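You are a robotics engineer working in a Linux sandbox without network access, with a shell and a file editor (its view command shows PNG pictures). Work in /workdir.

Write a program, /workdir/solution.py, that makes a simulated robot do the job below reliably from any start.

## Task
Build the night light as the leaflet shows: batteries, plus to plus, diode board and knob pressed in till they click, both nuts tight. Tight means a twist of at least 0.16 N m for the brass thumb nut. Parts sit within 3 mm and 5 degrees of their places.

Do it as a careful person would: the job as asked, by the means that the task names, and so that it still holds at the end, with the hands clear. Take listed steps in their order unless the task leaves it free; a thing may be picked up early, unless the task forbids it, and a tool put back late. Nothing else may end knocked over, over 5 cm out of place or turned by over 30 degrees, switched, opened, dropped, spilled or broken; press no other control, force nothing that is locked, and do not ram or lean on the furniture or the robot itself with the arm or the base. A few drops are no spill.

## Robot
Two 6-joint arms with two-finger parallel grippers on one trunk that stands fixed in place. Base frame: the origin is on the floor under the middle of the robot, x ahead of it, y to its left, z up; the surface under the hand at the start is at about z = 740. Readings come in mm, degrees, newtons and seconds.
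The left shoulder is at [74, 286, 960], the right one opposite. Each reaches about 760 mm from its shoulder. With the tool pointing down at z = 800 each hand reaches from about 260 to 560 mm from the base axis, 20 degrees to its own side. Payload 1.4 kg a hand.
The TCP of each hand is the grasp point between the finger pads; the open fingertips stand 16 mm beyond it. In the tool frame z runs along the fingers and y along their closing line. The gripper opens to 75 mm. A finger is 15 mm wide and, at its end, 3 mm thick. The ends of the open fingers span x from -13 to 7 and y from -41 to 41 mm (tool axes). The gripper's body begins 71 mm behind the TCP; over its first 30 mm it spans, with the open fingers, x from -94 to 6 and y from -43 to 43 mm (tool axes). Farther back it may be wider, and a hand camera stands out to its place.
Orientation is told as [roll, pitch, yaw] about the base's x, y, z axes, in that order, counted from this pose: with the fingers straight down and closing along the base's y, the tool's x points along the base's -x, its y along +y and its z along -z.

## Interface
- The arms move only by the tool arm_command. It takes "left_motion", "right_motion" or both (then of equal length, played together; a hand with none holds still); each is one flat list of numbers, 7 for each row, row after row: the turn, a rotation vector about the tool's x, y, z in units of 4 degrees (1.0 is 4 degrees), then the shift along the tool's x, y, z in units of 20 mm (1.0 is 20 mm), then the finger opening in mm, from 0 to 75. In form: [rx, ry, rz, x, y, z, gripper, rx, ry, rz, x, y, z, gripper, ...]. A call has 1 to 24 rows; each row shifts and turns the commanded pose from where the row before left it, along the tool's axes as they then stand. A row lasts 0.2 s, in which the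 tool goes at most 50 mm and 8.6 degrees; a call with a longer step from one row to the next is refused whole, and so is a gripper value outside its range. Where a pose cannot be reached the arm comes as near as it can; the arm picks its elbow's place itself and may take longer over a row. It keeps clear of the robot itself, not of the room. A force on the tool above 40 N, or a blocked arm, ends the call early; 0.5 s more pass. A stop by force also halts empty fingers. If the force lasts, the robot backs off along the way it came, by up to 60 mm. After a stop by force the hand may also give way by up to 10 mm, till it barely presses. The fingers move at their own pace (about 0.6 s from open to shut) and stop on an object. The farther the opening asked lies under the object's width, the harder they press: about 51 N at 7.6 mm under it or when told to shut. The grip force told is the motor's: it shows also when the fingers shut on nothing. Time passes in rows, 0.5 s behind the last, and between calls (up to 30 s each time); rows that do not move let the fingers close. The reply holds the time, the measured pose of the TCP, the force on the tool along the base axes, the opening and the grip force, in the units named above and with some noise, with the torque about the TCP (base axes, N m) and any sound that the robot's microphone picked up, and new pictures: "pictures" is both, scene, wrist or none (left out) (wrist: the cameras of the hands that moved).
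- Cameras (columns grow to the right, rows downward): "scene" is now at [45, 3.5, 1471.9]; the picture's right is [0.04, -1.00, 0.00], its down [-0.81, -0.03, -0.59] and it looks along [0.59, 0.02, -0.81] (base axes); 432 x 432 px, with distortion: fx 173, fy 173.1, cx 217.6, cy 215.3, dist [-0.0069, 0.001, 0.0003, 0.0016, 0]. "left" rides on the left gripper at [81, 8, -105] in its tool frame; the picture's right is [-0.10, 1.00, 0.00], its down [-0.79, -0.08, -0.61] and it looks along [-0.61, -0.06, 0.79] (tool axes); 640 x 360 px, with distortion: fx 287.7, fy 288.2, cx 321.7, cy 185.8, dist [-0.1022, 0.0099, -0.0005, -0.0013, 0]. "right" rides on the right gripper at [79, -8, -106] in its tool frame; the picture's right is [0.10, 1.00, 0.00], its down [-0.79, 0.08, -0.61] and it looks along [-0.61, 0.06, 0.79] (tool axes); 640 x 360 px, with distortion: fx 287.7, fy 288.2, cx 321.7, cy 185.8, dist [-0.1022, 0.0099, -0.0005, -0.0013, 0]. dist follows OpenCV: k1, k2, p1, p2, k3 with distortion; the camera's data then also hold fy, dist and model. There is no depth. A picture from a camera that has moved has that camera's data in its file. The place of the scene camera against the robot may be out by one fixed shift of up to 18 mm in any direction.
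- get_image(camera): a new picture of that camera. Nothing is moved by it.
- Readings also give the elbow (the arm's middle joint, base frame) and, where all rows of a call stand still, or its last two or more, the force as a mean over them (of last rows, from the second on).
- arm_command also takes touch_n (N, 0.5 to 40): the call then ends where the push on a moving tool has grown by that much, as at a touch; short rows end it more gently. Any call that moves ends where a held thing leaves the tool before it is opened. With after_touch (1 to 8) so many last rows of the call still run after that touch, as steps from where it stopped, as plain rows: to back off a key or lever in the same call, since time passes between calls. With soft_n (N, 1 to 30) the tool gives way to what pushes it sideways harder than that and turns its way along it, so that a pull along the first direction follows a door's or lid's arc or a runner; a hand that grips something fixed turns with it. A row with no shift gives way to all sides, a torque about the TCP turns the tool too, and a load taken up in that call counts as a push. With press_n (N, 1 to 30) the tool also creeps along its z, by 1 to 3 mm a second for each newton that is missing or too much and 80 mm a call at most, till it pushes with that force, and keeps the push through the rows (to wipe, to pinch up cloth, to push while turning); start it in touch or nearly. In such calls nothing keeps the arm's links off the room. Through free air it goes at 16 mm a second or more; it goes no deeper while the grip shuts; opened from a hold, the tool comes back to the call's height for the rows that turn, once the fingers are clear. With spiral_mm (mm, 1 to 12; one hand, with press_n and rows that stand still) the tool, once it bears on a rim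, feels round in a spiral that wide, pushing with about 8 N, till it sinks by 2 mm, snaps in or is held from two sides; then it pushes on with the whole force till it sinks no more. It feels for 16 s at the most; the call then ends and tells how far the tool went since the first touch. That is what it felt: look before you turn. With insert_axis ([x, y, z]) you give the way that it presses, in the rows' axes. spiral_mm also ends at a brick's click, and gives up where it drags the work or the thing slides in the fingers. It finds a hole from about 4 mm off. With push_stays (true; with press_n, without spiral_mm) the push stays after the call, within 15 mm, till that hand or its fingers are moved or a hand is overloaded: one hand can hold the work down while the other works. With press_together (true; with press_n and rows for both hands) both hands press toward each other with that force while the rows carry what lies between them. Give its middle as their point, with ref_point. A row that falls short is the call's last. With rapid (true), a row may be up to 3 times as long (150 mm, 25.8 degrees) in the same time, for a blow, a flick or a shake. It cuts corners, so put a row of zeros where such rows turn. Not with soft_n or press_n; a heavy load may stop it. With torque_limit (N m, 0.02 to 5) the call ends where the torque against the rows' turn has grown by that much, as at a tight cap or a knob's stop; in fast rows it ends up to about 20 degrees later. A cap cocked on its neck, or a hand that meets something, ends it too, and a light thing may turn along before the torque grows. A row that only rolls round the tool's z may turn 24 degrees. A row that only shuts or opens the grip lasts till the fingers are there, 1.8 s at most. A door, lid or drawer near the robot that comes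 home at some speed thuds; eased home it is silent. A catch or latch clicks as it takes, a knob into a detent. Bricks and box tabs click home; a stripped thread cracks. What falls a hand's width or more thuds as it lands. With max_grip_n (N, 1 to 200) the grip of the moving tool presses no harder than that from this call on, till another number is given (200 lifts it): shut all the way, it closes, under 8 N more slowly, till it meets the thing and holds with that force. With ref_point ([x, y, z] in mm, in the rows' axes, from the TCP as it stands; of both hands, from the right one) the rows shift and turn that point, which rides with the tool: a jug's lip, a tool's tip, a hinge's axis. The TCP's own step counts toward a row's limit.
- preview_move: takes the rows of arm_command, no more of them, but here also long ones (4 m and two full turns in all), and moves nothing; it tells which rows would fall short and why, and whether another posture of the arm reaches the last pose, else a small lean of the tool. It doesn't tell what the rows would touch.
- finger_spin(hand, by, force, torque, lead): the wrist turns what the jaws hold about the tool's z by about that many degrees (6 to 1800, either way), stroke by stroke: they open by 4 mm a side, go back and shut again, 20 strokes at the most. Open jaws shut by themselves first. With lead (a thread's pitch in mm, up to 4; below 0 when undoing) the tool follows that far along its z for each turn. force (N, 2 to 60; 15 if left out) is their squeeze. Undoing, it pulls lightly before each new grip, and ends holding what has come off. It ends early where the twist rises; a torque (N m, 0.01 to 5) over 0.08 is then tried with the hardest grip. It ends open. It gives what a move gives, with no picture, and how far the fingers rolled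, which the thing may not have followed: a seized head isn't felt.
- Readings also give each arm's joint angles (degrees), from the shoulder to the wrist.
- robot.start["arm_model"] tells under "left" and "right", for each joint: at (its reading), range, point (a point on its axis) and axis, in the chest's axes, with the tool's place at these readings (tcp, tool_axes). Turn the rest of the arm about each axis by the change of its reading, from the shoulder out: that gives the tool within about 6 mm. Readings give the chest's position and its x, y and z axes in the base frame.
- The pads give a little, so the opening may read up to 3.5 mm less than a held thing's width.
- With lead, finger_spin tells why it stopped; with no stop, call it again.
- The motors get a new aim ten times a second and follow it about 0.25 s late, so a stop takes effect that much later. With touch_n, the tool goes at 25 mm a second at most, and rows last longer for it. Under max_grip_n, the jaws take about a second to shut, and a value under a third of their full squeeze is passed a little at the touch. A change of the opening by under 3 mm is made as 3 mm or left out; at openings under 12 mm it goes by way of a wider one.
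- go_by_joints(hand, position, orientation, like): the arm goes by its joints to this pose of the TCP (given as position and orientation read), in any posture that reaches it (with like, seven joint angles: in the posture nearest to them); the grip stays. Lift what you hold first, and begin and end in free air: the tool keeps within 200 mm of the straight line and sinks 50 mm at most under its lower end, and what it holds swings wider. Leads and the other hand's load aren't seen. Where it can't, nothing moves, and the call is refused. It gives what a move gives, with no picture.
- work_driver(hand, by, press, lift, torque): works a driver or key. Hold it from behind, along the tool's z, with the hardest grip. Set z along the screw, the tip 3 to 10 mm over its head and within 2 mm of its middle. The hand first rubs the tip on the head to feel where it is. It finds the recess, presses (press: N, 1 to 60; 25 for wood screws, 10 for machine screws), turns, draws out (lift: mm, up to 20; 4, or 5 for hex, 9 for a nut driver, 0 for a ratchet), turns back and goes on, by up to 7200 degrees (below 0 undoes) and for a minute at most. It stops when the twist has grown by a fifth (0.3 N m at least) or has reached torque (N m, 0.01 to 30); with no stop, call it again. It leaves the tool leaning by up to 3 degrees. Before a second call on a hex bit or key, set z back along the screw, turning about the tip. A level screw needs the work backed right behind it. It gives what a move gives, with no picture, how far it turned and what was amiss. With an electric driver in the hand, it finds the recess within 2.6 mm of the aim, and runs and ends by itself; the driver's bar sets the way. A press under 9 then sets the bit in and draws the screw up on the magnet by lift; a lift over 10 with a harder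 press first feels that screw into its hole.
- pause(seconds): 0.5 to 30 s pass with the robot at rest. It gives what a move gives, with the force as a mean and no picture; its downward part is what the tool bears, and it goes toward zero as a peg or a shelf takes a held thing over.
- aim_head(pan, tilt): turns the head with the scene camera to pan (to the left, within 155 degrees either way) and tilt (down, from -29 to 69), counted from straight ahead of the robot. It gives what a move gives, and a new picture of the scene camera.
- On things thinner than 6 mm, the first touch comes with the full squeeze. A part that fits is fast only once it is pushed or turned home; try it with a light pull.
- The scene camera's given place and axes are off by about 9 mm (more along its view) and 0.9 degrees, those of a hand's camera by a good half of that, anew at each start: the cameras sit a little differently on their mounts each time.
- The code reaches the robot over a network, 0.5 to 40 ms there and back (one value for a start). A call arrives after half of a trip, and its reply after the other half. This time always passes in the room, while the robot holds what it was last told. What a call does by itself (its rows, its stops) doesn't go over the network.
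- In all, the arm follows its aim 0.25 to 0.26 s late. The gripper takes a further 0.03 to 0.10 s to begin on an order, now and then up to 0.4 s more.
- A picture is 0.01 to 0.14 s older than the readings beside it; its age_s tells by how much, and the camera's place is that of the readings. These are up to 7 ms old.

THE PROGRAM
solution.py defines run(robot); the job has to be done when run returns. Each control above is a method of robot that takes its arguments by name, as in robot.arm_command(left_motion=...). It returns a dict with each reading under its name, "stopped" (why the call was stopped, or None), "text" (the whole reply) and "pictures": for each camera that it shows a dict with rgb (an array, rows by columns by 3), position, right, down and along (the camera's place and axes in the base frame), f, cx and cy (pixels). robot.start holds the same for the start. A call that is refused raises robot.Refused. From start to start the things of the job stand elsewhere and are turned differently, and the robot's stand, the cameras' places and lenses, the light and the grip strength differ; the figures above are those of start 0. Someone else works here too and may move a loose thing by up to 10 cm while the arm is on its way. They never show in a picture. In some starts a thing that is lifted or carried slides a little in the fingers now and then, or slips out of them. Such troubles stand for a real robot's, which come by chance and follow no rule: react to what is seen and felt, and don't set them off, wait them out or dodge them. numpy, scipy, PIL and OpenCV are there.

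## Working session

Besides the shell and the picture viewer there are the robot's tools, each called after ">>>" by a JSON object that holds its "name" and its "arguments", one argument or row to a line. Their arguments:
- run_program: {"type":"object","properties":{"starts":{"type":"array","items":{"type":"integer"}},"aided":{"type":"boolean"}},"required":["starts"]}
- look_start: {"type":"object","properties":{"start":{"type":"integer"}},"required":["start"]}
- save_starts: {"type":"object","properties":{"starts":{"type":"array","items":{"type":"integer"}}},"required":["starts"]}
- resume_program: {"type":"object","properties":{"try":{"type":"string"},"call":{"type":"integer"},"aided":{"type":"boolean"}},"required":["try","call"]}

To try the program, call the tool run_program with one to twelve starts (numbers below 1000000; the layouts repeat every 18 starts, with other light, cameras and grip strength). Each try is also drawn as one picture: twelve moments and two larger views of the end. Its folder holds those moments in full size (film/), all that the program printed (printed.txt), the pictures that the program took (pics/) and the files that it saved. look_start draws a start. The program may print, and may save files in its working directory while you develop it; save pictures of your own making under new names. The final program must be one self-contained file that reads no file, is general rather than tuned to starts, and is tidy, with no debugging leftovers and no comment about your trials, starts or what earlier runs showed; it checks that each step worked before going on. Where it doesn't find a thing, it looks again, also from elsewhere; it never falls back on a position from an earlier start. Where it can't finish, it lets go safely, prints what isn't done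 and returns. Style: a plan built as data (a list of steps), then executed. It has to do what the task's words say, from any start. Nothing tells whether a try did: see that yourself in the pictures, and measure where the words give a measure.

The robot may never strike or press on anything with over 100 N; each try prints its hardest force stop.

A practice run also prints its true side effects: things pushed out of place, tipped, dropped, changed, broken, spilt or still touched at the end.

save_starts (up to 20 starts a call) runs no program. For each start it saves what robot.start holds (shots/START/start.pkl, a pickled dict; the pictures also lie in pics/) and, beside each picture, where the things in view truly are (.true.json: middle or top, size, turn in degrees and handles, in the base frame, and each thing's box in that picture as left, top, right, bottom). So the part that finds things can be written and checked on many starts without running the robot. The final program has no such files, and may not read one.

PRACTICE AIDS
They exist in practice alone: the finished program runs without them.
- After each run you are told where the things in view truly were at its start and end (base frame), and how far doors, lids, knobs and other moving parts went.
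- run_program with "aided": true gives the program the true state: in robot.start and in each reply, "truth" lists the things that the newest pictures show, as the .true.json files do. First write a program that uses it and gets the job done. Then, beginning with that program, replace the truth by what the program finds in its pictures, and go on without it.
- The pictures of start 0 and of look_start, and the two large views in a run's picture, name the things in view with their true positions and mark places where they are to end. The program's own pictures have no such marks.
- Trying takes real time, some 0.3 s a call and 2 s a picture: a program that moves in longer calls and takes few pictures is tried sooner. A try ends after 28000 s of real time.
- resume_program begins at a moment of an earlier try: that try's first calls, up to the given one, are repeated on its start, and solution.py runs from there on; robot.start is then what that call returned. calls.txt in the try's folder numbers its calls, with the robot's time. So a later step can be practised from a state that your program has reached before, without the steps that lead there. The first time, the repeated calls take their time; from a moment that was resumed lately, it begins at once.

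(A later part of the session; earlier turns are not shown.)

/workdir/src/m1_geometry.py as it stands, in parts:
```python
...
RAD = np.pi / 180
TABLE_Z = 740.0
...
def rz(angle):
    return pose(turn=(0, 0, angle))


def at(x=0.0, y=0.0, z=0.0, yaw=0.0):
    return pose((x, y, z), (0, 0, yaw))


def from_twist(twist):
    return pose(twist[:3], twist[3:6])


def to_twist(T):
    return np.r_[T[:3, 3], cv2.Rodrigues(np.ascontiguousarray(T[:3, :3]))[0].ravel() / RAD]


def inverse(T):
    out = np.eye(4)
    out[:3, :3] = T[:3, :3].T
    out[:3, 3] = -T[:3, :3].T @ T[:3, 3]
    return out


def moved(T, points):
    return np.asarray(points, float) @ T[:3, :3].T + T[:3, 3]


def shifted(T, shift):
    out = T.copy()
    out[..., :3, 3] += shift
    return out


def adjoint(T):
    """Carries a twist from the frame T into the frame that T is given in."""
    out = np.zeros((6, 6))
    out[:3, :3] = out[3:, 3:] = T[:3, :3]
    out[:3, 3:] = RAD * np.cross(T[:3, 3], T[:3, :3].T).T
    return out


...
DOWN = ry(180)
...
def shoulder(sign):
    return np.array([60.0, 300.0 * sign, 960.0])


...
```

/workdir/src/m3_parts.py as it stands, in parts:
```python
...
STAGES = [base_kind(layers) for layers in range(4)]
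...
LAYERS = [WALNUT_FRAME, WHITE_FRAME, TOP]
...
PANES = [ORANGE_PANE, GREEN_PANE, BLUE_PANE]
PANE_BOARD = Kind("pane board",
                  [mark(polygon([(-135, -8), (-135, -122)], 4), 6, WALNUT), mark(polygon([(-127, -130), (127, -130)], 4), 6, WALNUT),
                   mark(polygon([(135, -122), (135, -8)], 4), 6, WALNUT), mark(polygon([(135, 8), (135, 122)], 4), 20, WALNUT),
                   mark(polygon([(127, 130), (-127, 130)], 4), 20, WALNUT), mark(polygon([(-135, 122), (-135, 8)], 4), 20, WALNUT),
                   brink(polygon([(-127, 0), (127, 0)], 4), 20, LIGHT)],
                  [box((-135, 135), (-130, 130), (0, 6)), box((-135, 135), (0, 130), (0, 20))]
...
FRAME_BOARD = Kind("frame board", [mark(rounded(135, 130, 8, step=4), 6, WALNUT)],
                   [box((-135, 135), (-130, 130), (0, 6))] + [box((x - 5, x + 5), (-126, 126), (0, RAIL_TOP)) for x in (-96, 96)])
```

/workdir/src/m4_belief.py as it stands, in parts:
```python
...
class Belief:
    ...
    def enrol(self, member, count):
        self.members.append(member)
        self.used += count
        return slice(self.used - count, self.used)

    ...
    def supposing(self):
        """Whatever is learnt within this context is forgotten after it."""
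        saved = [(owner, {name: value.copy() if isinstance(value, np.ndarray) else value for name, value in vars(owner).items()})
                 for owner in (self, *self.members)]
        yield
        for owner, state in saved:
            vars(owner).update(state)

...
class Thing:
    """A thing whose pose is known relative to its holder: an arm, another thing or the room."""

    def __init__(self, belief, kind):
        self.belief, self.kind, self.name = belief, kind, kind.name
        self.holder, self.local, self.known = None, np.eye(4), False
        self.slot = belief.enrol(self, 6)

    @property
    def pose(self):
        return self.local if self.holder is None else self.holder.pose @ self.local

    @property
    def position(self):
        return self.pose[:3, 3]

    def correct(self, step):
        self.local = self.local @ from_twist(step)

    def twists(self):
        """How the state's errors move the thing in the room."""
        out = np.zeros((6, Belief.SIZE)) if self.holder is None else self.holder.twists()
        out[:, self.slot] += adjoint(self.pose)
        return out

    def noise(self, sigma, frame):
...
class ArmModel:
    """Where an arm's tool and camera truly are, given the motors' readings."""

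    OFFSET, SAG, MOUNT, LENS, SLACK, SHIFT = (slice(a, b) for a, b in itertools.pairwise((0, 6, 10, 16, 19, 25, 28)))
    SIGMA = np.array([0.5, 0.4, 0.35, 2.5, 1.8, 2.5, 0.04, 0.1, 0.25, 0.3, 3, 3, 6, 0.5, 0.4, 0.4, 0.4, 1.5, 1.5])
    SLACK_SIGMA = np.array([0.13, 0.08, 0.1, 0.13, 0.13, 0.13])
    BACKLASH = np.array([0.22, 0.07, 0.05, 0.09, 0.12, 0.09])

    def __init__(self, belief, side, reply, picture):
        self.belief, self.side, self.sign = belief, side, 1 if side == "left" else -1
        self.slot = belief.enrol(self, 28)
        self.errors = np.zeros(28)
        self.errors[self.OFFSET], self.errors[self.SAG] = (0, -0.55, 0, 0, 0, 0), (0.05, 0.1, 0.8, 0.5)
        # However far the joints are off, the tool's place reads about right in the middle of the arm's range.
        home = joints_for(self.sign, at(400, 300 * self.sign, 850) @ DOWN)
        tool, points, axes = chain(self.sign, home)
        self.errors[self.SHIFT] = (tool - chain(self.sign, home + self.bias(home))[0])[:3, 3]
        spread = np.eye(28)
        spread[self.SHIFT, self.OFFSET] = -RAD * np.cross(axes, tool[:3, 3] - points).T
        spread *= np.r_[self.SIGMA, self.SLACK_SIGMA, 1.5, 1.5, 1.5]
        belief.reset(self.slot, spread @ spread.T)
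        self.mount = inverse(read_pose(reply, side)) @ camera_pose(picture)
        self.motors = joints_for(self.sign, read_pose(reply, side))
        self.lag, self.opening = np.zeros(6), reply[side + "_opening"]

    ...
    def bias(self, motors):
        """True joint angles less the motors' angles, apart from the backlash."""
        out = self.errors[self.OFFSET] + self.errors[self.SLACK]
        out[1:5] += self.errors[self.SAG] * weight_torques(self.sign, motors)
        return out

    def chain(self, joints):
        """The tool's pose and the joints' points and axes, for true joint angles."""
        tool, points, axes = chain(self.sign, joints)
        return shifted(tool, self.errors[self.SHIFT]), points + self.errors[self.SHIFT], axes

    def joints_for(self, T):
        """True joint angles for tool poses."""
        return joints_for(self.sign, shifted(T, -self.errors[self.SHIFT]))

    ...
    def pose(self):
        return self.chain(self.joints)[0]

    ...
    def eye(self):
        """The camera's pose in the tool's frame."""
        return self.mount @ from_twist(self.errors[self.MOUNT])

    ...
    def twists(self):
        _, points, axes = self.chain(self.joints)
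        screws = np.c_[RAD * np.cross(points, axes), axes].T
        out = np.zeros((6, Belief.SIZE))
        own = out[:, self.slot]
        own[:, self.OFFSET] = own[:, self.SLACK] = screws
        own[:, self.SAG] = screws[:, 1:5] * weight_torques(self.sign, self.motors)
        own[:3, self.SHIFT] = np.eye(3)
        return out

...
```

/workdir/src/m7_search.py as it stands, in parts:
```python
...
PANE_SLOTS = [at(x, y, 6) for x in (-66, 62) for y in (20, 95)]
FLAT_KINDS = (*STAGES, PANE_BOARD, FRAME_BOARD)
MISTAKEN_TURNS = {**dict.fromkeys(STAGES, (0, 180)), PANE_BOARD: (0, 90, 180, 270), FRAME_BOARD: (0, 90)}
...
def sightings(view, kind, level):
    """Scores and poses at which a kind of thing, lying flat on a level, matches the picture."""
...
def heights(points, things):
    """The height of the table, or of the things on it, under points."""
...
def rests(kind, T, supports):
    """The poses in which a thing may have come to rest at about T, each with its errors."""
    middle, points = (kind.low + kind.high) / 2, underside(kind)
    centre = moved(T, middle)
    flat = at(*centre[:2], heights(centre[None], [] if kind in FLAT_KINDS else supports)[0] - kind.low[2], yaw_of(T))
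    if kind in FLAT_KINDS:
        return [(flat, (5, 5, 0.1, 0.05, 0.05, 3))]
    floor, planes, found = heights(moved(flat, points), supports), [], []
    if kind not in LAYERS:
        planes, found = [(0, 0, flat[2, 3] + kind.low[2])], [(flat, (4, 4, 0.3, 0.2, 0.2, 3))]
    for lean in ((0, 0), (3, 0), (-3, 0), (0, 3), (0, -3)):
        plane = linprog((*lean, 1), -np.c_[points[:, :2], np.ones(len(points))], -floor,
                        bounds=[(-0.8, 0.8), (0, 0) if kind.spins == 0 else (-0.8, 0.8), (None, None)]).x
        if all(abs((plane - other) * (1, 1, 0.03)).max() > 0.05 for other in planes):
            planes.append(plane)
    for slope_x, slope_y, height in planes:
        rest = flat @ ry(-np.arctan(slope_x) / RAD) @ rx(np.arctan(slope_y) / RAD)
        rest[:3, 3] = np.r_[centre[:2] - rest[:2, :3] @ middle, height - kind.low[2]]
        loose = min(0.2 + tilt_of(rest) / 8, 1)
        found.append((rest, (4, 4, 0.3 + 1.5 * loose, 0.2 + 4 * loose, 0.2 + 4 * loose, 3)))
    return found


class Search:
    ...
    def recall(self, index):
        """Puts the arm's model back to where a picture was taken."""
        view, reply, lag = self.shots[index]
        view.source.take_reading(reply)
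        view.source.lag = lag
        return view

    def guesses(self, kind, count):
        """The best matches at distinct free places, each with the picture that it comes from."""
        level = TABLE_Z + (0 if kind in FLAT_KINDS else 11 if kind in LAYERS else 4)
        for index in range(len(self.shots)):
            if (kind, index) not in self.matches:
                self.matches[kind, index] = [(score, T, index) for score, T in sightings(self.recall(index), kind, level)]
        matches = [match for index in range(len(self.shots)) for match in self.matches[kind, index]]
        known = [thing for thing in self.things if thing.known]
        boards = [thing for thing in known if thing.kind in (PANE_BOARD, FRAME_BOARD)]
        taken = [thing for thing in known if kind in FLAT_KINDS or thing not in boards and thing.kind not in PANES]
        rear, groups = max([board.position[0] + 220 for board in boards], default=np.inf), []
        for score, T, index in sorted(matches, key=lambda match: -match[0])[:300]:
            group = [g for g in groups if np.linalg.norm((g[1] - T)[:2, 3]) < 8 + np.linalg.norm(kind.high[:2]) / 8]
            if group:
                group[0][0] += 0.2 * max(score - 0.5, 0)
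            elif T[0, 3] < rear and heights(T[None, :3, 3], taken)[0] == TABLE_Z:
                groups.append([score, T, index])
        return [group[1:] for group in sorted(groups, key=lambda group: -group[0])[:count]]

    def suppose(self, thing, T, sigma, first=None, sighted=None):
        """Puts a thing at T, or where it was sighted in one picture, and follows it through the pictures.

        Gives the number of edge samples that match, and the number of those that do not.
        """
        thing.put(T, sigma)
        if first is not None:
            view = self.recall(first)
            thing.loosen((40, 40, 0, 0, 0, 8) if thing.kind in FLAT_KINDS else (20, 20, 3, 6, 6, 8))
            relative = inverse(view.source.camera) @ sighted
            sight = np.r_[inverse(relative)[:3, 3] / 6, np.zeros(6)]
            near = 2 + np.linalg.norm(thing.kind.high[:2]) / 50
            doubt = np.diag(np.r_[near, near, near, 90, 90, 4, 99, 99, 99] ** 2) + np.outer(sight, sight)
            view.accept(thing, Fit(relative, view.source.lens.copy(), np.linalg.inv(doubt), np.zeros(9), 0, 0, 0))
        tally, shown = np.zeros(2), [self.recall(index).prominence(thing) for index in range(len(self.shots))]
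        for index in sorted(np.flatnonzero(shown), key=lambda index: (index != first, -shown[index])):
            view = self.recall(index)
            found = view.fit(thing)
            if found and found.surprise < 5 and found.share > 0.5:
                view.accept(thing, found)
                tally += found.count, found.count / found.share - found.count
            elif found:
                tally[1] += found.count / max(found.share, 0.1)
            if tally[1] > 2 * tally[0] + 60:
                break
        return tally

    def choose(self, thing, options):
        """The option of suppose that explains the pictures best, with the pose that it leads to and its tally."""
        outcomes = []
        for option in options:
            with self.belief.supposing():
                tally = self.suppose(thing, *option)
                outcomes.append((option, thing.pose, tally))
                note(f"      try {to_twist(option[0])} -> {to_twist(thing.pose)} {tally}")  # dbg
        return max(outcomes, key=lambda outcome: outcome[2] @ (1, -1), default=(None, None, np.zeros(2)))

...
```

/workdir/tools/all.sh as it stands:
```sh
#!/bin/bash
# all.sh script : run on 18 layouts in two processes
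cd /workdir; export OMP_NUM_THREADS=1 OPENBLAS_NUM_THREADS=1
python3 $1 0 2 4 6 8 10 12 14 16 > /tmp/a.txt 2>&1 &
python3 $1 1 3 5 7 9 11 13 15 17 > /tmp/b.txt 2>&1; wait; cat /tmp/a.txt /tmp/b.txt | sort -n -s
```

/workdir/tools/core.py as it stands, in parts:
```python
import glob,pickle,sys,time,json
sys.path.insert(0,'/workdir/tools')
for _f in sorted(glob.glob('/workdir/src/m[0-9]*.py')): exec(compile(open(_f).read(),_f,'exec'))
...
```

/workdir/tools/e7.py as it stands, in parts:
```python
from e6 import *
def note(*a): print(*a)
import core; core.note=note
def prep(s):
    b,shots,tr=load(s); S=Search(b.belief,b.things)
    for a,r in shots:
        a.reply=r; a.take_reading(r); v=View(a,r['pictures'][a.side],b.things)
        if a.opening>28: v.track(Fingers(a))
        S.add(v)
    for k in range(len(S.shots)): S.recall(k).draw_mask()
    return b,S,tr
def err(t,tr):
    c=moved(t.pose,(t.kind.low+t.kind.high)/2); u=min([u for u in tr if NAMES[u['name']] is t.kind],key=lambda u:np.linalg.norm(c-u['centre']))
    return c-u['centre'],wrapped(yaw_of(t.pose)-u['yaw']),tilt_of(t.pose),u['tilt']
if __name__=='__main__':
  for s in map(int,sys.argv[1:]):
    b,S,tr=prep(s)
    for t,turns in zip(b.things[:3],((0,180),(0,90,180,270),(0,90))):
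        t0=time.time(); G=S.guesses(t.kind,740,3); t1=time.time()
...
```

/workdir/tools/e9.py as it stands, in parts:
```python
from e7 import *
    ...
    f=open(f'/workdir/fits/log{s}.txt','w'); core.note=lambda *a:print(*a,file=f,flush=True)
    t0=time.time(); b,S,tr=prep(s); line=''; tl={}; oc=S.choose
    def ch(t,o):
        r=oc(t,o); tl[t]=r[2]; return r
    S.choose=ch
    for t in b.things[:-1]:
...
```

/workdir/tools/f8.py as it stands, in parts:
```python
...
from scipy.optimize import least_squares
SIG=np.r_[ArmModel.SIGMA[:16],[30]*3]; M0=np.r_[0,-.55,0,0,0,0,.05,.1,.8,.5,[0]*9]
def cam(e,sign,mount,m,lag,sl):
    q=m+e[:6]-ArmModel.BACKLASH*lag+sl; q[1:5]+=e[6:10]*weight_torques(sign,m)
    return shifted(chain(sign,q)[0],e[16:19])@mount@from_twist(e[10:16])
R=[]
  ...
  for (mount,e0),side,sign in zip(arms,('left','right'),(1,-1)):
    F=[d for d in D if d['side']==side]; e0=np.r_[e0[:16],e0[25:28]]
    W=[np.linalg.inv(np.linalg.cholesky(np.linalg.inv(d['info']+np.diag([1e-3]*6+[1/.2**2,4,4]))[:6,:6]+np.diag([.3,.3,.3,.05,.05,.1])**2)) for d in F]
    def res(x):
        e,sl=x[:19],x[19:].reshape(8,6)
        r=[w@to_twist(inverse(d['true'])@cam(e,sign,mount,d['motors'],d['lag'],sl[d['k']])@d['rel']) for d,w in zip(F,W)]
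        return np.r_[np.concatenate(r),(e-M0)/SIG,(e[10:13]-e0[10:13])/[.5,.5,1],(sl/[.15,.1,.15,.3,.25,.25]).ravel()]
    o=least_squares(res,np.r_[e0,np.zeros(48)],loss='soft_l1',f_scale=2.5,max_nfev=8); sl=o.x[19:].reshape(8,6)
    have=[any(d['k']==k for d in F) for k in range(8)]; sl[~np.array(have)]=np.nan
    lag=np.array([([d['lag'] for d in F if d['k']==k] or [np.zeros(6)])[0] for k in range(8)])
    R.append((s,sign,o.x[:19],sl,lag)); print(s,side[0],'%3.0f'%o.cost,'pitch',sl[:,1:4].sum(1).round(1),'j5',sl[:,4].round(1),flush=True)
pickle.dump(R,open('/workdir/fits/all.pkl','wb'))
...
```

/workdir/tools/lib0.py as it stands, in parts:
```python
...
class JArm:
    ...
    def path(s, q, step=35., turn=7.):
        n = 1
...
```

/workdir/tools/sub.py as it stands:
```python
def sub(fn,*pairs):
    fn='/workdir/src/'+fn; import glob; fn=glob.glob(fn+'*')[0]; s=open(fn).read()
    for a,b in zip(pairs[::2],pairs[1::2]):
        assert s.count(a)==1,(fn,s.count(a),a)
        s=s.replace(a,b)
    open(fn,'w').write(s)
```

```bash
cd /workdir; python3 - <<'E'
s=open('tools/f8.py').read()
s=s.replace("SIG=np.r_[ArmModel.SIGMA[:16],[30]*3]; M0=np.r_[0,-.55,0,0,0,0,.05,.1,.8,.5,[0]*9]","SIG=np.r_[ArmModel.SIGMA[:16],[30]*3,1,1]; SIG[1]=.7; M0=np.r_[0,0,0,0,0,0,.05,.1,.8,.5,[0]*11]")
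s=s.replace("return shifted(chain(sign,q)[0],e[16:19])@mount","return pose(shoulder(sign)+e[16:19],(sign*e[19],e[20],0))@pose(-shoulder(sign))@chain(sign,q)[0]@mount")
s=s.replace("e0[25:28]]","e0[25:28],0,0]").replace("x[:19],x[19:]","x[:21],x[21:]").replace("o.x[19:]","o.x[21:]").replace("o.x[:19]","o.x[:21]")
s=s.replace("'pitch',sl[:,1:4].sum(1).round(1),'j5',sl[:,4].round(1)","o.x[:10].round(2),o.x[16:21].round(2)").replace("[.15,.1,.15,.3,.25,.25]","[.15,.08,.1,.15,.15,.15]")
s+="E=np.array([r[2] for r in R]); print(E.mean(0),E.std(0),sep='\\n')\n"
open('tools/f8.py','w').write(s)
E
OMP_NUM_THREADS=1 python3 tools/f8.py
```

```text
0 l  27 [0.73 0.18 0.04 5.34 1.65 0.83 0.02 0.12 0.8  0.5 ] [24.61 -0.71 -1.26  0.22 -0.4 ]
0 r  18 [ 0.3  -0.04 -0.04 -1.53  0.51  5.77  0.05  0.09  0.8   0.5 ] [-4.22 -4.24  0.93  0.07 -0.76]
1 l  26 [-0.65  0.06 -0.02 -2.66 -3.14 -2.4   0.06  0.09  0.8   0.5 ] [-8.8   3.47  4.78 -0.02 -0.45]
1 r  11 [-0.56 -0.08  0.07  3.35 -2.5  -3.52  0.04  0.12  0.8   0.5 ] [16.95 -1.46 -2.3  -0.04 -0.65]
2 l  14 [ 0.27  0.14  0.11 -0.3   0.74  2.57  0.06  0.14  0.8   0.5 ] [ 2.11  1.46  1.46 -0.02 -0.96]
2 r  11 [-0.42 -0.07 -0.08 -2.88 -1.73 -3.19  0.06  0.07  0.8   0.5 ] [-10.58  -0.76   2.38   0.12  -0.62]
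3 l  25 [-0.22  0.02 -0.03 -1.42 -1.32 -2.49  0.03  0.09  0.8   0.5 ] [-3.98  0.51  1.99  0.2  -0.58]
3 r  11 [-0.18 -0.04  0.05  2.94 -0.82  0.71  0.04  0.12  0.8   0.5 ] [15.35 -2.01  0.96  0.11 -0.31]
4 l  24 [ 0.16 -0.08  0.08 -2.36  0.51 -1.72  0.05  0.13  0.8   0.5 ] [-6.93 -1.39  2.01 -0.14 -0.73]
4 r  19 [ 0.65 -0.14  0.13  3.82  1.76 -2.13  0.03  0.15  0.8   0.5 ] [19.19  1.55 -1.01 -0.06 -0.39]
5 l  13 [-0.3   0.06 -0.03 -2.5  -1.85 -0.49  0.05  0.09  0.8   0.5 ] [-8.93  3.07  3.25  0.02 -0.45]
5 r   7 [ 0.15 -0.03  0.05  2.32  0.16 -1.49  0.06  0.12  0.8   0.5 ] [12.06  1.3  -0.15  0.27 -0.6 ]
6 l  45 [-0.34 -0.   -0.01 -0.23 -2.34  2.72  0.04  0.09  0.8   0.5 ] [ 0.98  6.26  1.08  0.15 -0.56]
6 r  14 [ 0.46  0.26  0.04  1.64  0.07 -2.9   0.04  0.11  0.8   0.5 ] [ 9.71 -1.22  1.9  -0.   -0.52]
7 l  18 [ 0.39  0.05 -0.04 -0.96  1.51  1.44  0.02  0.09  0.8   0.5 ] [-1.57 -0.54 -0.04 -0.02 -0.67]
7 r   9 [-0.16  0.22 -0.02 -0.05 -1.37  1.29  0.06  0.09  0.8   0.5 ] [ 2.01 -3.46  1.07  0.18 -0.96]
8 l  23 [-0.08  0.02  0.02 -0.55 -0.28  2.03  0.06  0.11  0.8   0.5 ] [-0.81  1.86  3.31 -0.02 -0.57]
8 r  17 [ 0.05  0.19 -0.11 -4.41 -2.07  5.46  0.04  0.06  0.8   0.5 ] [-16.99  -9.3    3.69   0.16  -0.51]
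9 l  14 [ 0.01 -0.08 -0.05 -1.6  -0.37 -0.3   0.05  0.08  0.8   0.5 ] [-5.02  0.59  3.3   0.03 -0.37]
9 r  10 [ 0.31  0.02 -0.07 -2.92  1.17 -0.13  0.05  0.08  0.8   0.5 ] [-10.45   1.63   3.9    0.06  -0.29]
10 l  25 [-0.02  0.34 -0.06 -2.   -0.38  0.46  0.05  0.08  0.8   0.5 ] [-6.38  1.14  1.34 -0.   -0.91]
10 r  14 [-0.27  0.01  0.01  0.25 -2.27  2.31  0.04  0.11  0.8   0.5 ] [ 4.41 -6.61  2.24  0.15 -0.35]
11 l  45 [ 0.04 -0.16  0.09  3.34  0.9   1.25  0.04  0.13  0.8   0.5 ] [17.01 -0.23  0.86 -0.06 -0.15]
11 r  10 [ 0.19 -0.09 -0.09 -1.92  0.41 -0.5   0.04  0.07  0.8   0.5 ] [-7.37  0.68  1.85  0.03 -0.4 ]
12 l  22 [ 0.42 -0.04  0.01 -3.15  1.42  0.93  0.06  0.1   0.8   0.5 ] [-11.22  -0.3    2.92  -0.09  -0.68]
12 r  17 [ 0.45  0.3  -0.02 -1.41  1.   -2.29  0.04  0.09  0.8   0.5 ] [-2.59  0.75  2.04  0.02 -0.41]
13 l  69 [-0.08 -0.05  0.1   2.16 -0.34  0.43  0.03  0.13  0.8   0.5 ] [12.83  1.65 -2.27 -0.12 -0.72]
13 r  23 [0.45 0.53 0.07 2.45 0.94 0.63 0.05 0.13 0.8  0.51] [14.14 -0.41  1.6  -0.12 -0.78]
14 l  59 [-0.57 -0.17  0.   -1.81 -2.25 -0.71  0.05  0.1   0.8   0.5 ] [-5.74  2.91 -0.78  0.02 -0.79]
14 r   9 [ 0.09 -0.11 -0.04 -2.57 -1.05 -0.13  0.05  0.09  0.8   0.5 ] [-9.3  -3.18  2.69 -0.09 -0.51]
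15 l  10 [-0.48  0.1   0.09  1.96 -1.1   1.28  0.03  0.13  0.8   0.5 ] [11.29  1.38  2.05 -0.04 -0.31]
15 r  25 [-0.16 -0.14  0.01 -1.91 -1.08  1.45  0.05  0.1   0.8   0.5 ] [-5.87 -2.69  3.79  0.08 -0.37]
16 l  19 [ 0.16  0.14 -0.02  0.84  0.77  0.43  0.03  0.09  0.8   0.5 ] [ 5.78 -0.63 -0.57  0.15 -0.77]
16 r  13 [-0.27 -0.15  0.02 -0.52 -1.55 -1.18  0.06  0.11  0.8   0.5 ] [ 0.9  -2.22  2.49  0.2  -0.5 ]
17 l  63 [ 0.36  0.25  0.08 -0.52  0.8  -1.18  0.04  0.13  0.8   0.5 ] [ 1.2   0.32  4.49 -0.03 -0.83]
17 r  22 [ 0.39  0.18 -0.   -1.92  0.62 -1.99  0.04  0.1   0.8   0.5 ] [-6.09  0.36  3.31  0.06 -0.55]
[[-0.08  0.    0.    0.03  0.03  0.08  0.05  0.01  0.02  0.03  0.03  0.04 -1.   -1.    1.   -1.    0.22 -0.78]
 [ 0.03 -0.02 -0.03 -0.05  0.01 -0.05  0.03  0.02  0.01  0.04  0.07  0.07  0.89  0.89 -0.89  0.89 -0.56  0.89]
 [ 0.    0.02  0.02  0.02 -0.06  0.07  0.04  0.02  0.02  0.03  0.07  0.09  1.   -0.95  1.   -0.88  0.21 -1.  ]
 [ 0.03 -0.01 -0.   -0.01 -0.03 -0.04  0.05  0.02  0.02  0.04  0.06  0.05  1.    0.75 -1.    1.    0.24  1.  ]
 [-0.    0.    0.01 -0.01 -0.01  0.02  0.04  0.03  0.03  0.03  0.04  0.04  1.    0.42 -0.12 -0.42  0.08 -1.  ]
 [ 0.06  0.02  0.02  0.   -0.04 -0.03  0.04  0.01  0.02  0.03  0.03  0.03  1.   -1.    1.   -1.    0.03  1.  ]
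 [-0.05 -0.02 -0.04 -0.05  0.06 -0.04  0.04  0.02  0.03  0.04  0.07  0.05 -1.    1.   -1.    1.    0.41  1.  ]
 [-0.    0.    0.02  0.06  0.04 -0.01  0.03  0.01  0.02  0.05  0.04  0.03  1.   -1.    1.   -1.   -0.11  1.  ]]
[[-0.12 -0.01 -0.02 -0.04  0.03  0.08  0.06  0.01  0.02  0.03  0.1   0.07 -0.78 -1.    1.   -1.    0.21 -0.22]
 [ 0.08 -0.   -0.02 -0.04  0.02 -0.07  0.04  0.    0.01  0.02  0.05  0.05  0.28  0.28 -0.28  0.28  0.17  0.28]
 [ 0.   -0.    0.01  0.05 -0.08  0.06  0.05  0.01  0.02  0.04  0.09  0.05  1.   -1.    1.   -1.   -0.15 -1.  ]
 [ 0.05  0.01  0.01 -0.02 -0.01 -0.04  0.05  0.01  0.02  0.03  0.04  0.05  1.    0.45 -1.    1.    0.56  1.  ]
 [ 0.03  0.01  0.01 -0.   -0.01  0.01  0.05  0.02  0.02  0.03  0.04  0.04  1.    0.45  0.05 -0.81 -0.45 -1.  ]
 [ 0.07  0.01  0.02  0.01 -0.02 -0.05  0.04  0.01  0.02  0.03  0.04  0.03  1.   -1.    1.   -1.    0.61  1.  ]
 [-0.07 -0.03 -0.04 -0.04  0.08 -0.04  0.04  0.01  0.03  0.03  0.05  0.06 -1.    1.   -1.    1.    0.16  1.  ]
 [ 0.01  0.01  0.02  0.06 -0.01  0.01  0.03  0.01  0.02  0.03  0.04  0.04  1.   -1.    1.   -1.   -0.05  1.  ]]
[ 0.04  0.04  0.01 -0.32 -0.36  0.09  0.05  0.1   0.8   0.5   0.48 -0.86  1.01  0.04  0.03 -0.06  1.05 -0.29  1.65  0.04 -0.57]
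[ 0.35  0.16  0.06  2.32  1.35  2.14  0.01  0.02  0.    0.    2.66  3.08  4.85  0.34  0.21  0.21 10.19  2.79  1.77  0.11  0.2 ]
```

```bash
cd /workdir; cat > /tmp/p.py <<'E'
import sys; sys.path.insert(0,'/workdir/tools')
from sub import sub
sub('m4','SLACK, SHIFT = (slice(a, b) for a, b in itertools.pairwise((0, 6, 10, 16, 19, 25, 28)))','SLACK, STANCE = (slice(a, b) for a, b in itertools.pairwise((0, 6, 10, 16, 19, 25, 31)))',
'SIGMA = np.array([0.5, 0.4, 0.35, 2.5, 1.8, 2.5, 0.04, 0.1,','SIGMA = np.array([0.5, 0.25, 0.2, 2.7, 1.8, 2.7, 0.03, 0.06,',
'BACKLASH = np.array([0.22, 0.07, 0.05, 0.09, 0.12, 0.09])','BACKLASH = np.array([0.17, 0.07, 0.05, 0.11, 0.12, 0.11])',
'''        self.slot = belief.enrol(self, 28)
        self.errors = np.zeros(28)
        self.errors[self.OFFSET], self.errors[self.SAG] = (0, -0.55, 0, 0, 0, 0), (0.05, 0.1, 0.8, 0.5)
        # However far the joints are off, the tool's place reads about right in the middle of the arm's range.
        home = joints_for(self.sign, at(400, 300 * self.sign, 850) @ DOWN)
        tool, points, axes = chain(self.sign, home)
        self.errors[self.SHIFT] = (tool - chain(self.sign, home + self.bias(home))[0])[:3, 3]
        spread = np.eye(28)
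        spread[self.SHIFT, self.OFFSET] = -RAD * np.cross(axes, tool[:3, 3] - points).T
        spread *= np.r_[self.SIGMA, self.SLACK_SIGMA, 1.5, 1.5, 1.5]
''','''        self.slot, self.errors = belief.enrol(self, 31), np.zeros(31)
        self.errors[self.SAG] = 0.05, 0.1, 0.8, 0.5
        # However far the joints are off, the tool's place reads about right in the middle of the arm's range.
        self.middle = at(400, 300 * self.sign, 850)
        home = joints_for(self.sign, self.middle @ DOWN)
        tool, points, axes = chain(self.sign, home)
        self.errors[self.STANCE] = *(tool - chain(self.sign, home + self.bias(home))[0])[:3, 3], 0, -0.55, 0
        spread = np.eye(31)
        spread[self.STANCE][:3, self.OFFSET] = -RAD * np.cross(axes, tool[:3, 3] - points).T
        spread *= np.r_[self.SIGMA, self.SLACK_SIGMA, 1.5, 1.5, 1.5, 0.2, 0.3, 0]
''',
'''    def chain(self, joints):
        """The tool's pose and the joints' points and axes, for true joint angles."""
        tool, points, axes = chain(self.sign, joints)
        return shifted(tool, self.errors[self.SHIFT]), points + self.errors[self.SHIFT], axes
''','''    @property
    def stance(self):
        """How the whole arm is displaced."""
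        return self.middle @ from_twist(self.errors[self.STANCE]) @ inverse(self.middle)

    def chain(self, joints):
        """The tool's pose and the joints' points and axes, for true joint angles."""
        (tool, points, axes), T = chain(self.sign, joints), self.stance
        return T @ tool, moved(T, points), axes @ T[:3, :3].T
''',
'joints_for(self.sign, shifted(T, -self.errors[self.SHIFT]))','joints_for(self.sign, inverse(self.stance) @ T)',
"        own[:3, self.SHIFT] = np.eye(3)\n","        own[:, self.STANCE] = adjoint(self.middle)\n")
s=open('/workdir/src/m7_search.py').read()
a=s.index('    def guesses('); b=s.index('    def suppose(')
s=s[:a]+'''    def guesses(self, kind):
        """The best matches, grouped by their places, each with the picture that it comes from."""
        level = TABLE_Z + (0 if kind in FLAT_KINDS else 11 if kind in LAYERS else 4)
        for index in range(len(self.shots)):
            if (kind, index) not in self.matches:
                self.matches[kind, index] = [(score, T, index) for score, T in sightings(self.recall(index), kind, level)]
        matches = [match for index in range(len(self.shots)) for match in self.matches[kind, index]]
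        known = [thing for thing in self.things if thing.known]
        boards = [thing for thing in known if thing.kind in BOARDS]
        taken = [thing for thing in known if kind in FLAT_KINDS or thing not in boards and thing.kind not in PANES]
        rear, groups = max([board.position[0] + 220 for board in boards], default=np.inf), []
        for match in sorted(matches, key=lambda match: -match[0])[:300]:
            place = match[1][:3, 3]
            near = [group for group in groups if np.linalg.norm(group[0][1][:3, 3] - place) < 8 + np.linalg.norm(kind.high[:2]) / 8]
            if near:
                near[0].append(match)
            elif place[0] < rear and heights(place[None], taken)[0] == TABLE_Z:
                groups.append([match])
        return sorted(groups, key=lambda group: -group[0][0] - 0.2 * sum(max(match[0] - 0.5, 0) for match in group))

'''+s[b:]
a=s.index('    def choose(')
s=s[:a]+'''    def weigh(self, thing, options):
        """For each option of suppose: the tally, the option and the pose that it leads to."""
        outcomes = []
        for option in options:
            with self.belief.supposing():
                outcomes.append((self.suppose(thing, *option), option, thing.pose))
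            note(f"      try {to_twist(option[0])} -> {to_twist(outcomes[-1][2])} {outcomes[-1][0]}")  # dbg
        return outcomes

    def candidates(self, thing):
        """Outcomes for ever more of the places where a thing may be."""
        kind, boards = thing.kind, [other for other in self.things if other.kind in BOARDS]
        if kind in PANES:
            taken = [other.position for other in self.things if other.known and other.kind in PANES]
            places = [boards[0].pose @ slot for slot in PANE_SLOTS if boards[0].known]
            yield self.weigh(thing, [(T, (2, 3, 0.5, 1, 1, 1.5)) for T in places if all(np.linalg.norm(T[:3, 3] - p) > 20 for p in taken)])
            return
        groups, turns = self.guesses(kind), MISTAKEN_TURNS.get(kind, (0,))
        for place, rank in sorted(itertools.product(range(5), range(3)), key=lambda pair: pair[0] + 1.5 * pair[1]):
            for _, T, index in groups[place][rank:rank + 1] if place < len(groups) else []:
                sighted = self.weigh(thing, [(*rest, index, T @ rz(turn)) for turn in turns for rest in rests(kind, T @ rz(turn), boards)[:2]])
                tally, _, T = max(sighted, key=merit)
                if tally[0] > tally[1]:
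                    rested = self.weigh(thing, [rest for turn in turns for rest in rests(kind, T @ rz(turn), boards)])
                    yield [(tally * (0.95, 1), *rest) for tally, *rest in sighted] + rested

    def find(self, thing):
        """Looks for a thing in all pictures. Tells whether it is there."""
        thing.known, best = False, (np.zeros(2), None, None)
        for outcomes in self.candidates(thing):
            best = max([best, *outcomes], key=merit)
            if best[0][0] > 3.5 * best[0][1] + 60:
                break
        if best[0][0] > 1.8 * best[0][1] + 15:
            self.suppose(thing, *best[1])
        note(f"  found {thing.name} {thing.known} {to_twist(thing.pose)} {best[0]}")  # dbg
        self.tally = best[0]  # dbg
        return thing.known


def merit(outcome):
    return outcome[0] @ (1, -1)
'''
s=s.replace("if tally[1] > 2 * tally[0] + 60:","if count > 1 and tally[1] > 2 * tally[0]:").replace("for index in sorted(np.flatnonzero(shown), key=lambda index: (index != first, -shown[index])):","for count, index in enumerate(sorted(np.flatnonzero(shown), key=lambda index: (index != first, -shown[index]))):")
s=s.replace("FLAT_KINDS = (*STAGES, PANE_BOARD, FRAME_BOARD)","BOARDS = [PANE_BOARD, FRAME_BOARD]\nFLAT_KINDS = STAGES + BOARDS")
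s=s.replace("planes, found = [(0, 0, flat[2, 3] + kind.low[2])]","planes, found = [np.array([0, 0, flat[2, 3] + kind.low[2]])]")
open('/workdir/src/m7_search.py','w').write(s)
s=open('/workdir/tools/e9.py').read()
s=s.replace("""; tl={}; oc=S.choose
    def ch(t,o):
        r=oc(t,o); tl[t]=r[2]; return r
    S.choose=ch""","").replace("tl[t]","S.tally")
open('/workdir/tools/e9.py','w').write(s)
E
python3 /tmp/p.py; tools/all.sh tools/e9.py
```

```text
Still running in the background as job /tmp/bash_jobs.1000/c8e68261280e (pid 5976).
```

```bash
cat /tmp/bash_jobs.1000/c8e68261280e/stdout; cat /tmp/bash_jobs.1000/c8e68261280e/stderr | tail; cd /workdir; wc src/*
```

```text
0 94s 
1 112s  | nut 0.68 [ 1.  0. -1.] yaw 0 tilt 6/0
2 94s  | nut 0.90 [ 1.  0. -0.] yaw 0 tilt 9/0
3 106s 
4 95s 
5 95s  | nut 0.98 [ 1. -1. -0.] yaw 0 tilt 11/0 | knob 0.97 [1. 1. 0.] yaw 0 tilt 6/0
6 92s  | nut 0.93 [ 1. -0. -1.] yaw 0 tilt 7/0 | knob 0.84 [ 1.  1. -0.] yaw 0 tilt 12/0
7 101s 
8 95s  | nut 0.87 [-1. -0. -1.] yaw 0 tilt 5/0
9 88s 
10 95s 
11 90s  | nut 0.98 [ 1. -0.  1.] yaw 0 tilt 8/0
12 99s 
13 95s 
14 115s  | walnut frame 0.74 [ 0. -0. -2.] yaw 0 tilt 16/17 | battery 0.72 [ 1. -0. -1.] yaw -1 tilt 1/0 | nut 0.67 [ 1. -1. -0.] yaw 0 tilt 6/0
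15 100s 
16 99s 
17 103s  | battery 0.75 [ 0. -0. -0.] yaw -0 tilt 0/0
  186   941  6262 src/m1_geometry.py
  144   851  6092 src/m2_shapes.py
  135  1019  7310 src/m3_parts.py
  440  2489 20896 src/m4_belief.py
  132   854  7485 src/m5_arm.py
  227  1713 12020 src/m6_planner.py
  214  1571 12177 src/m7_search.py
  294  1730 14760 src/m8_job.py
   63   307  2336 src/m9_plan.py
   57   483  3820 src/z_debug.py
 1892 11958 93158 total
```

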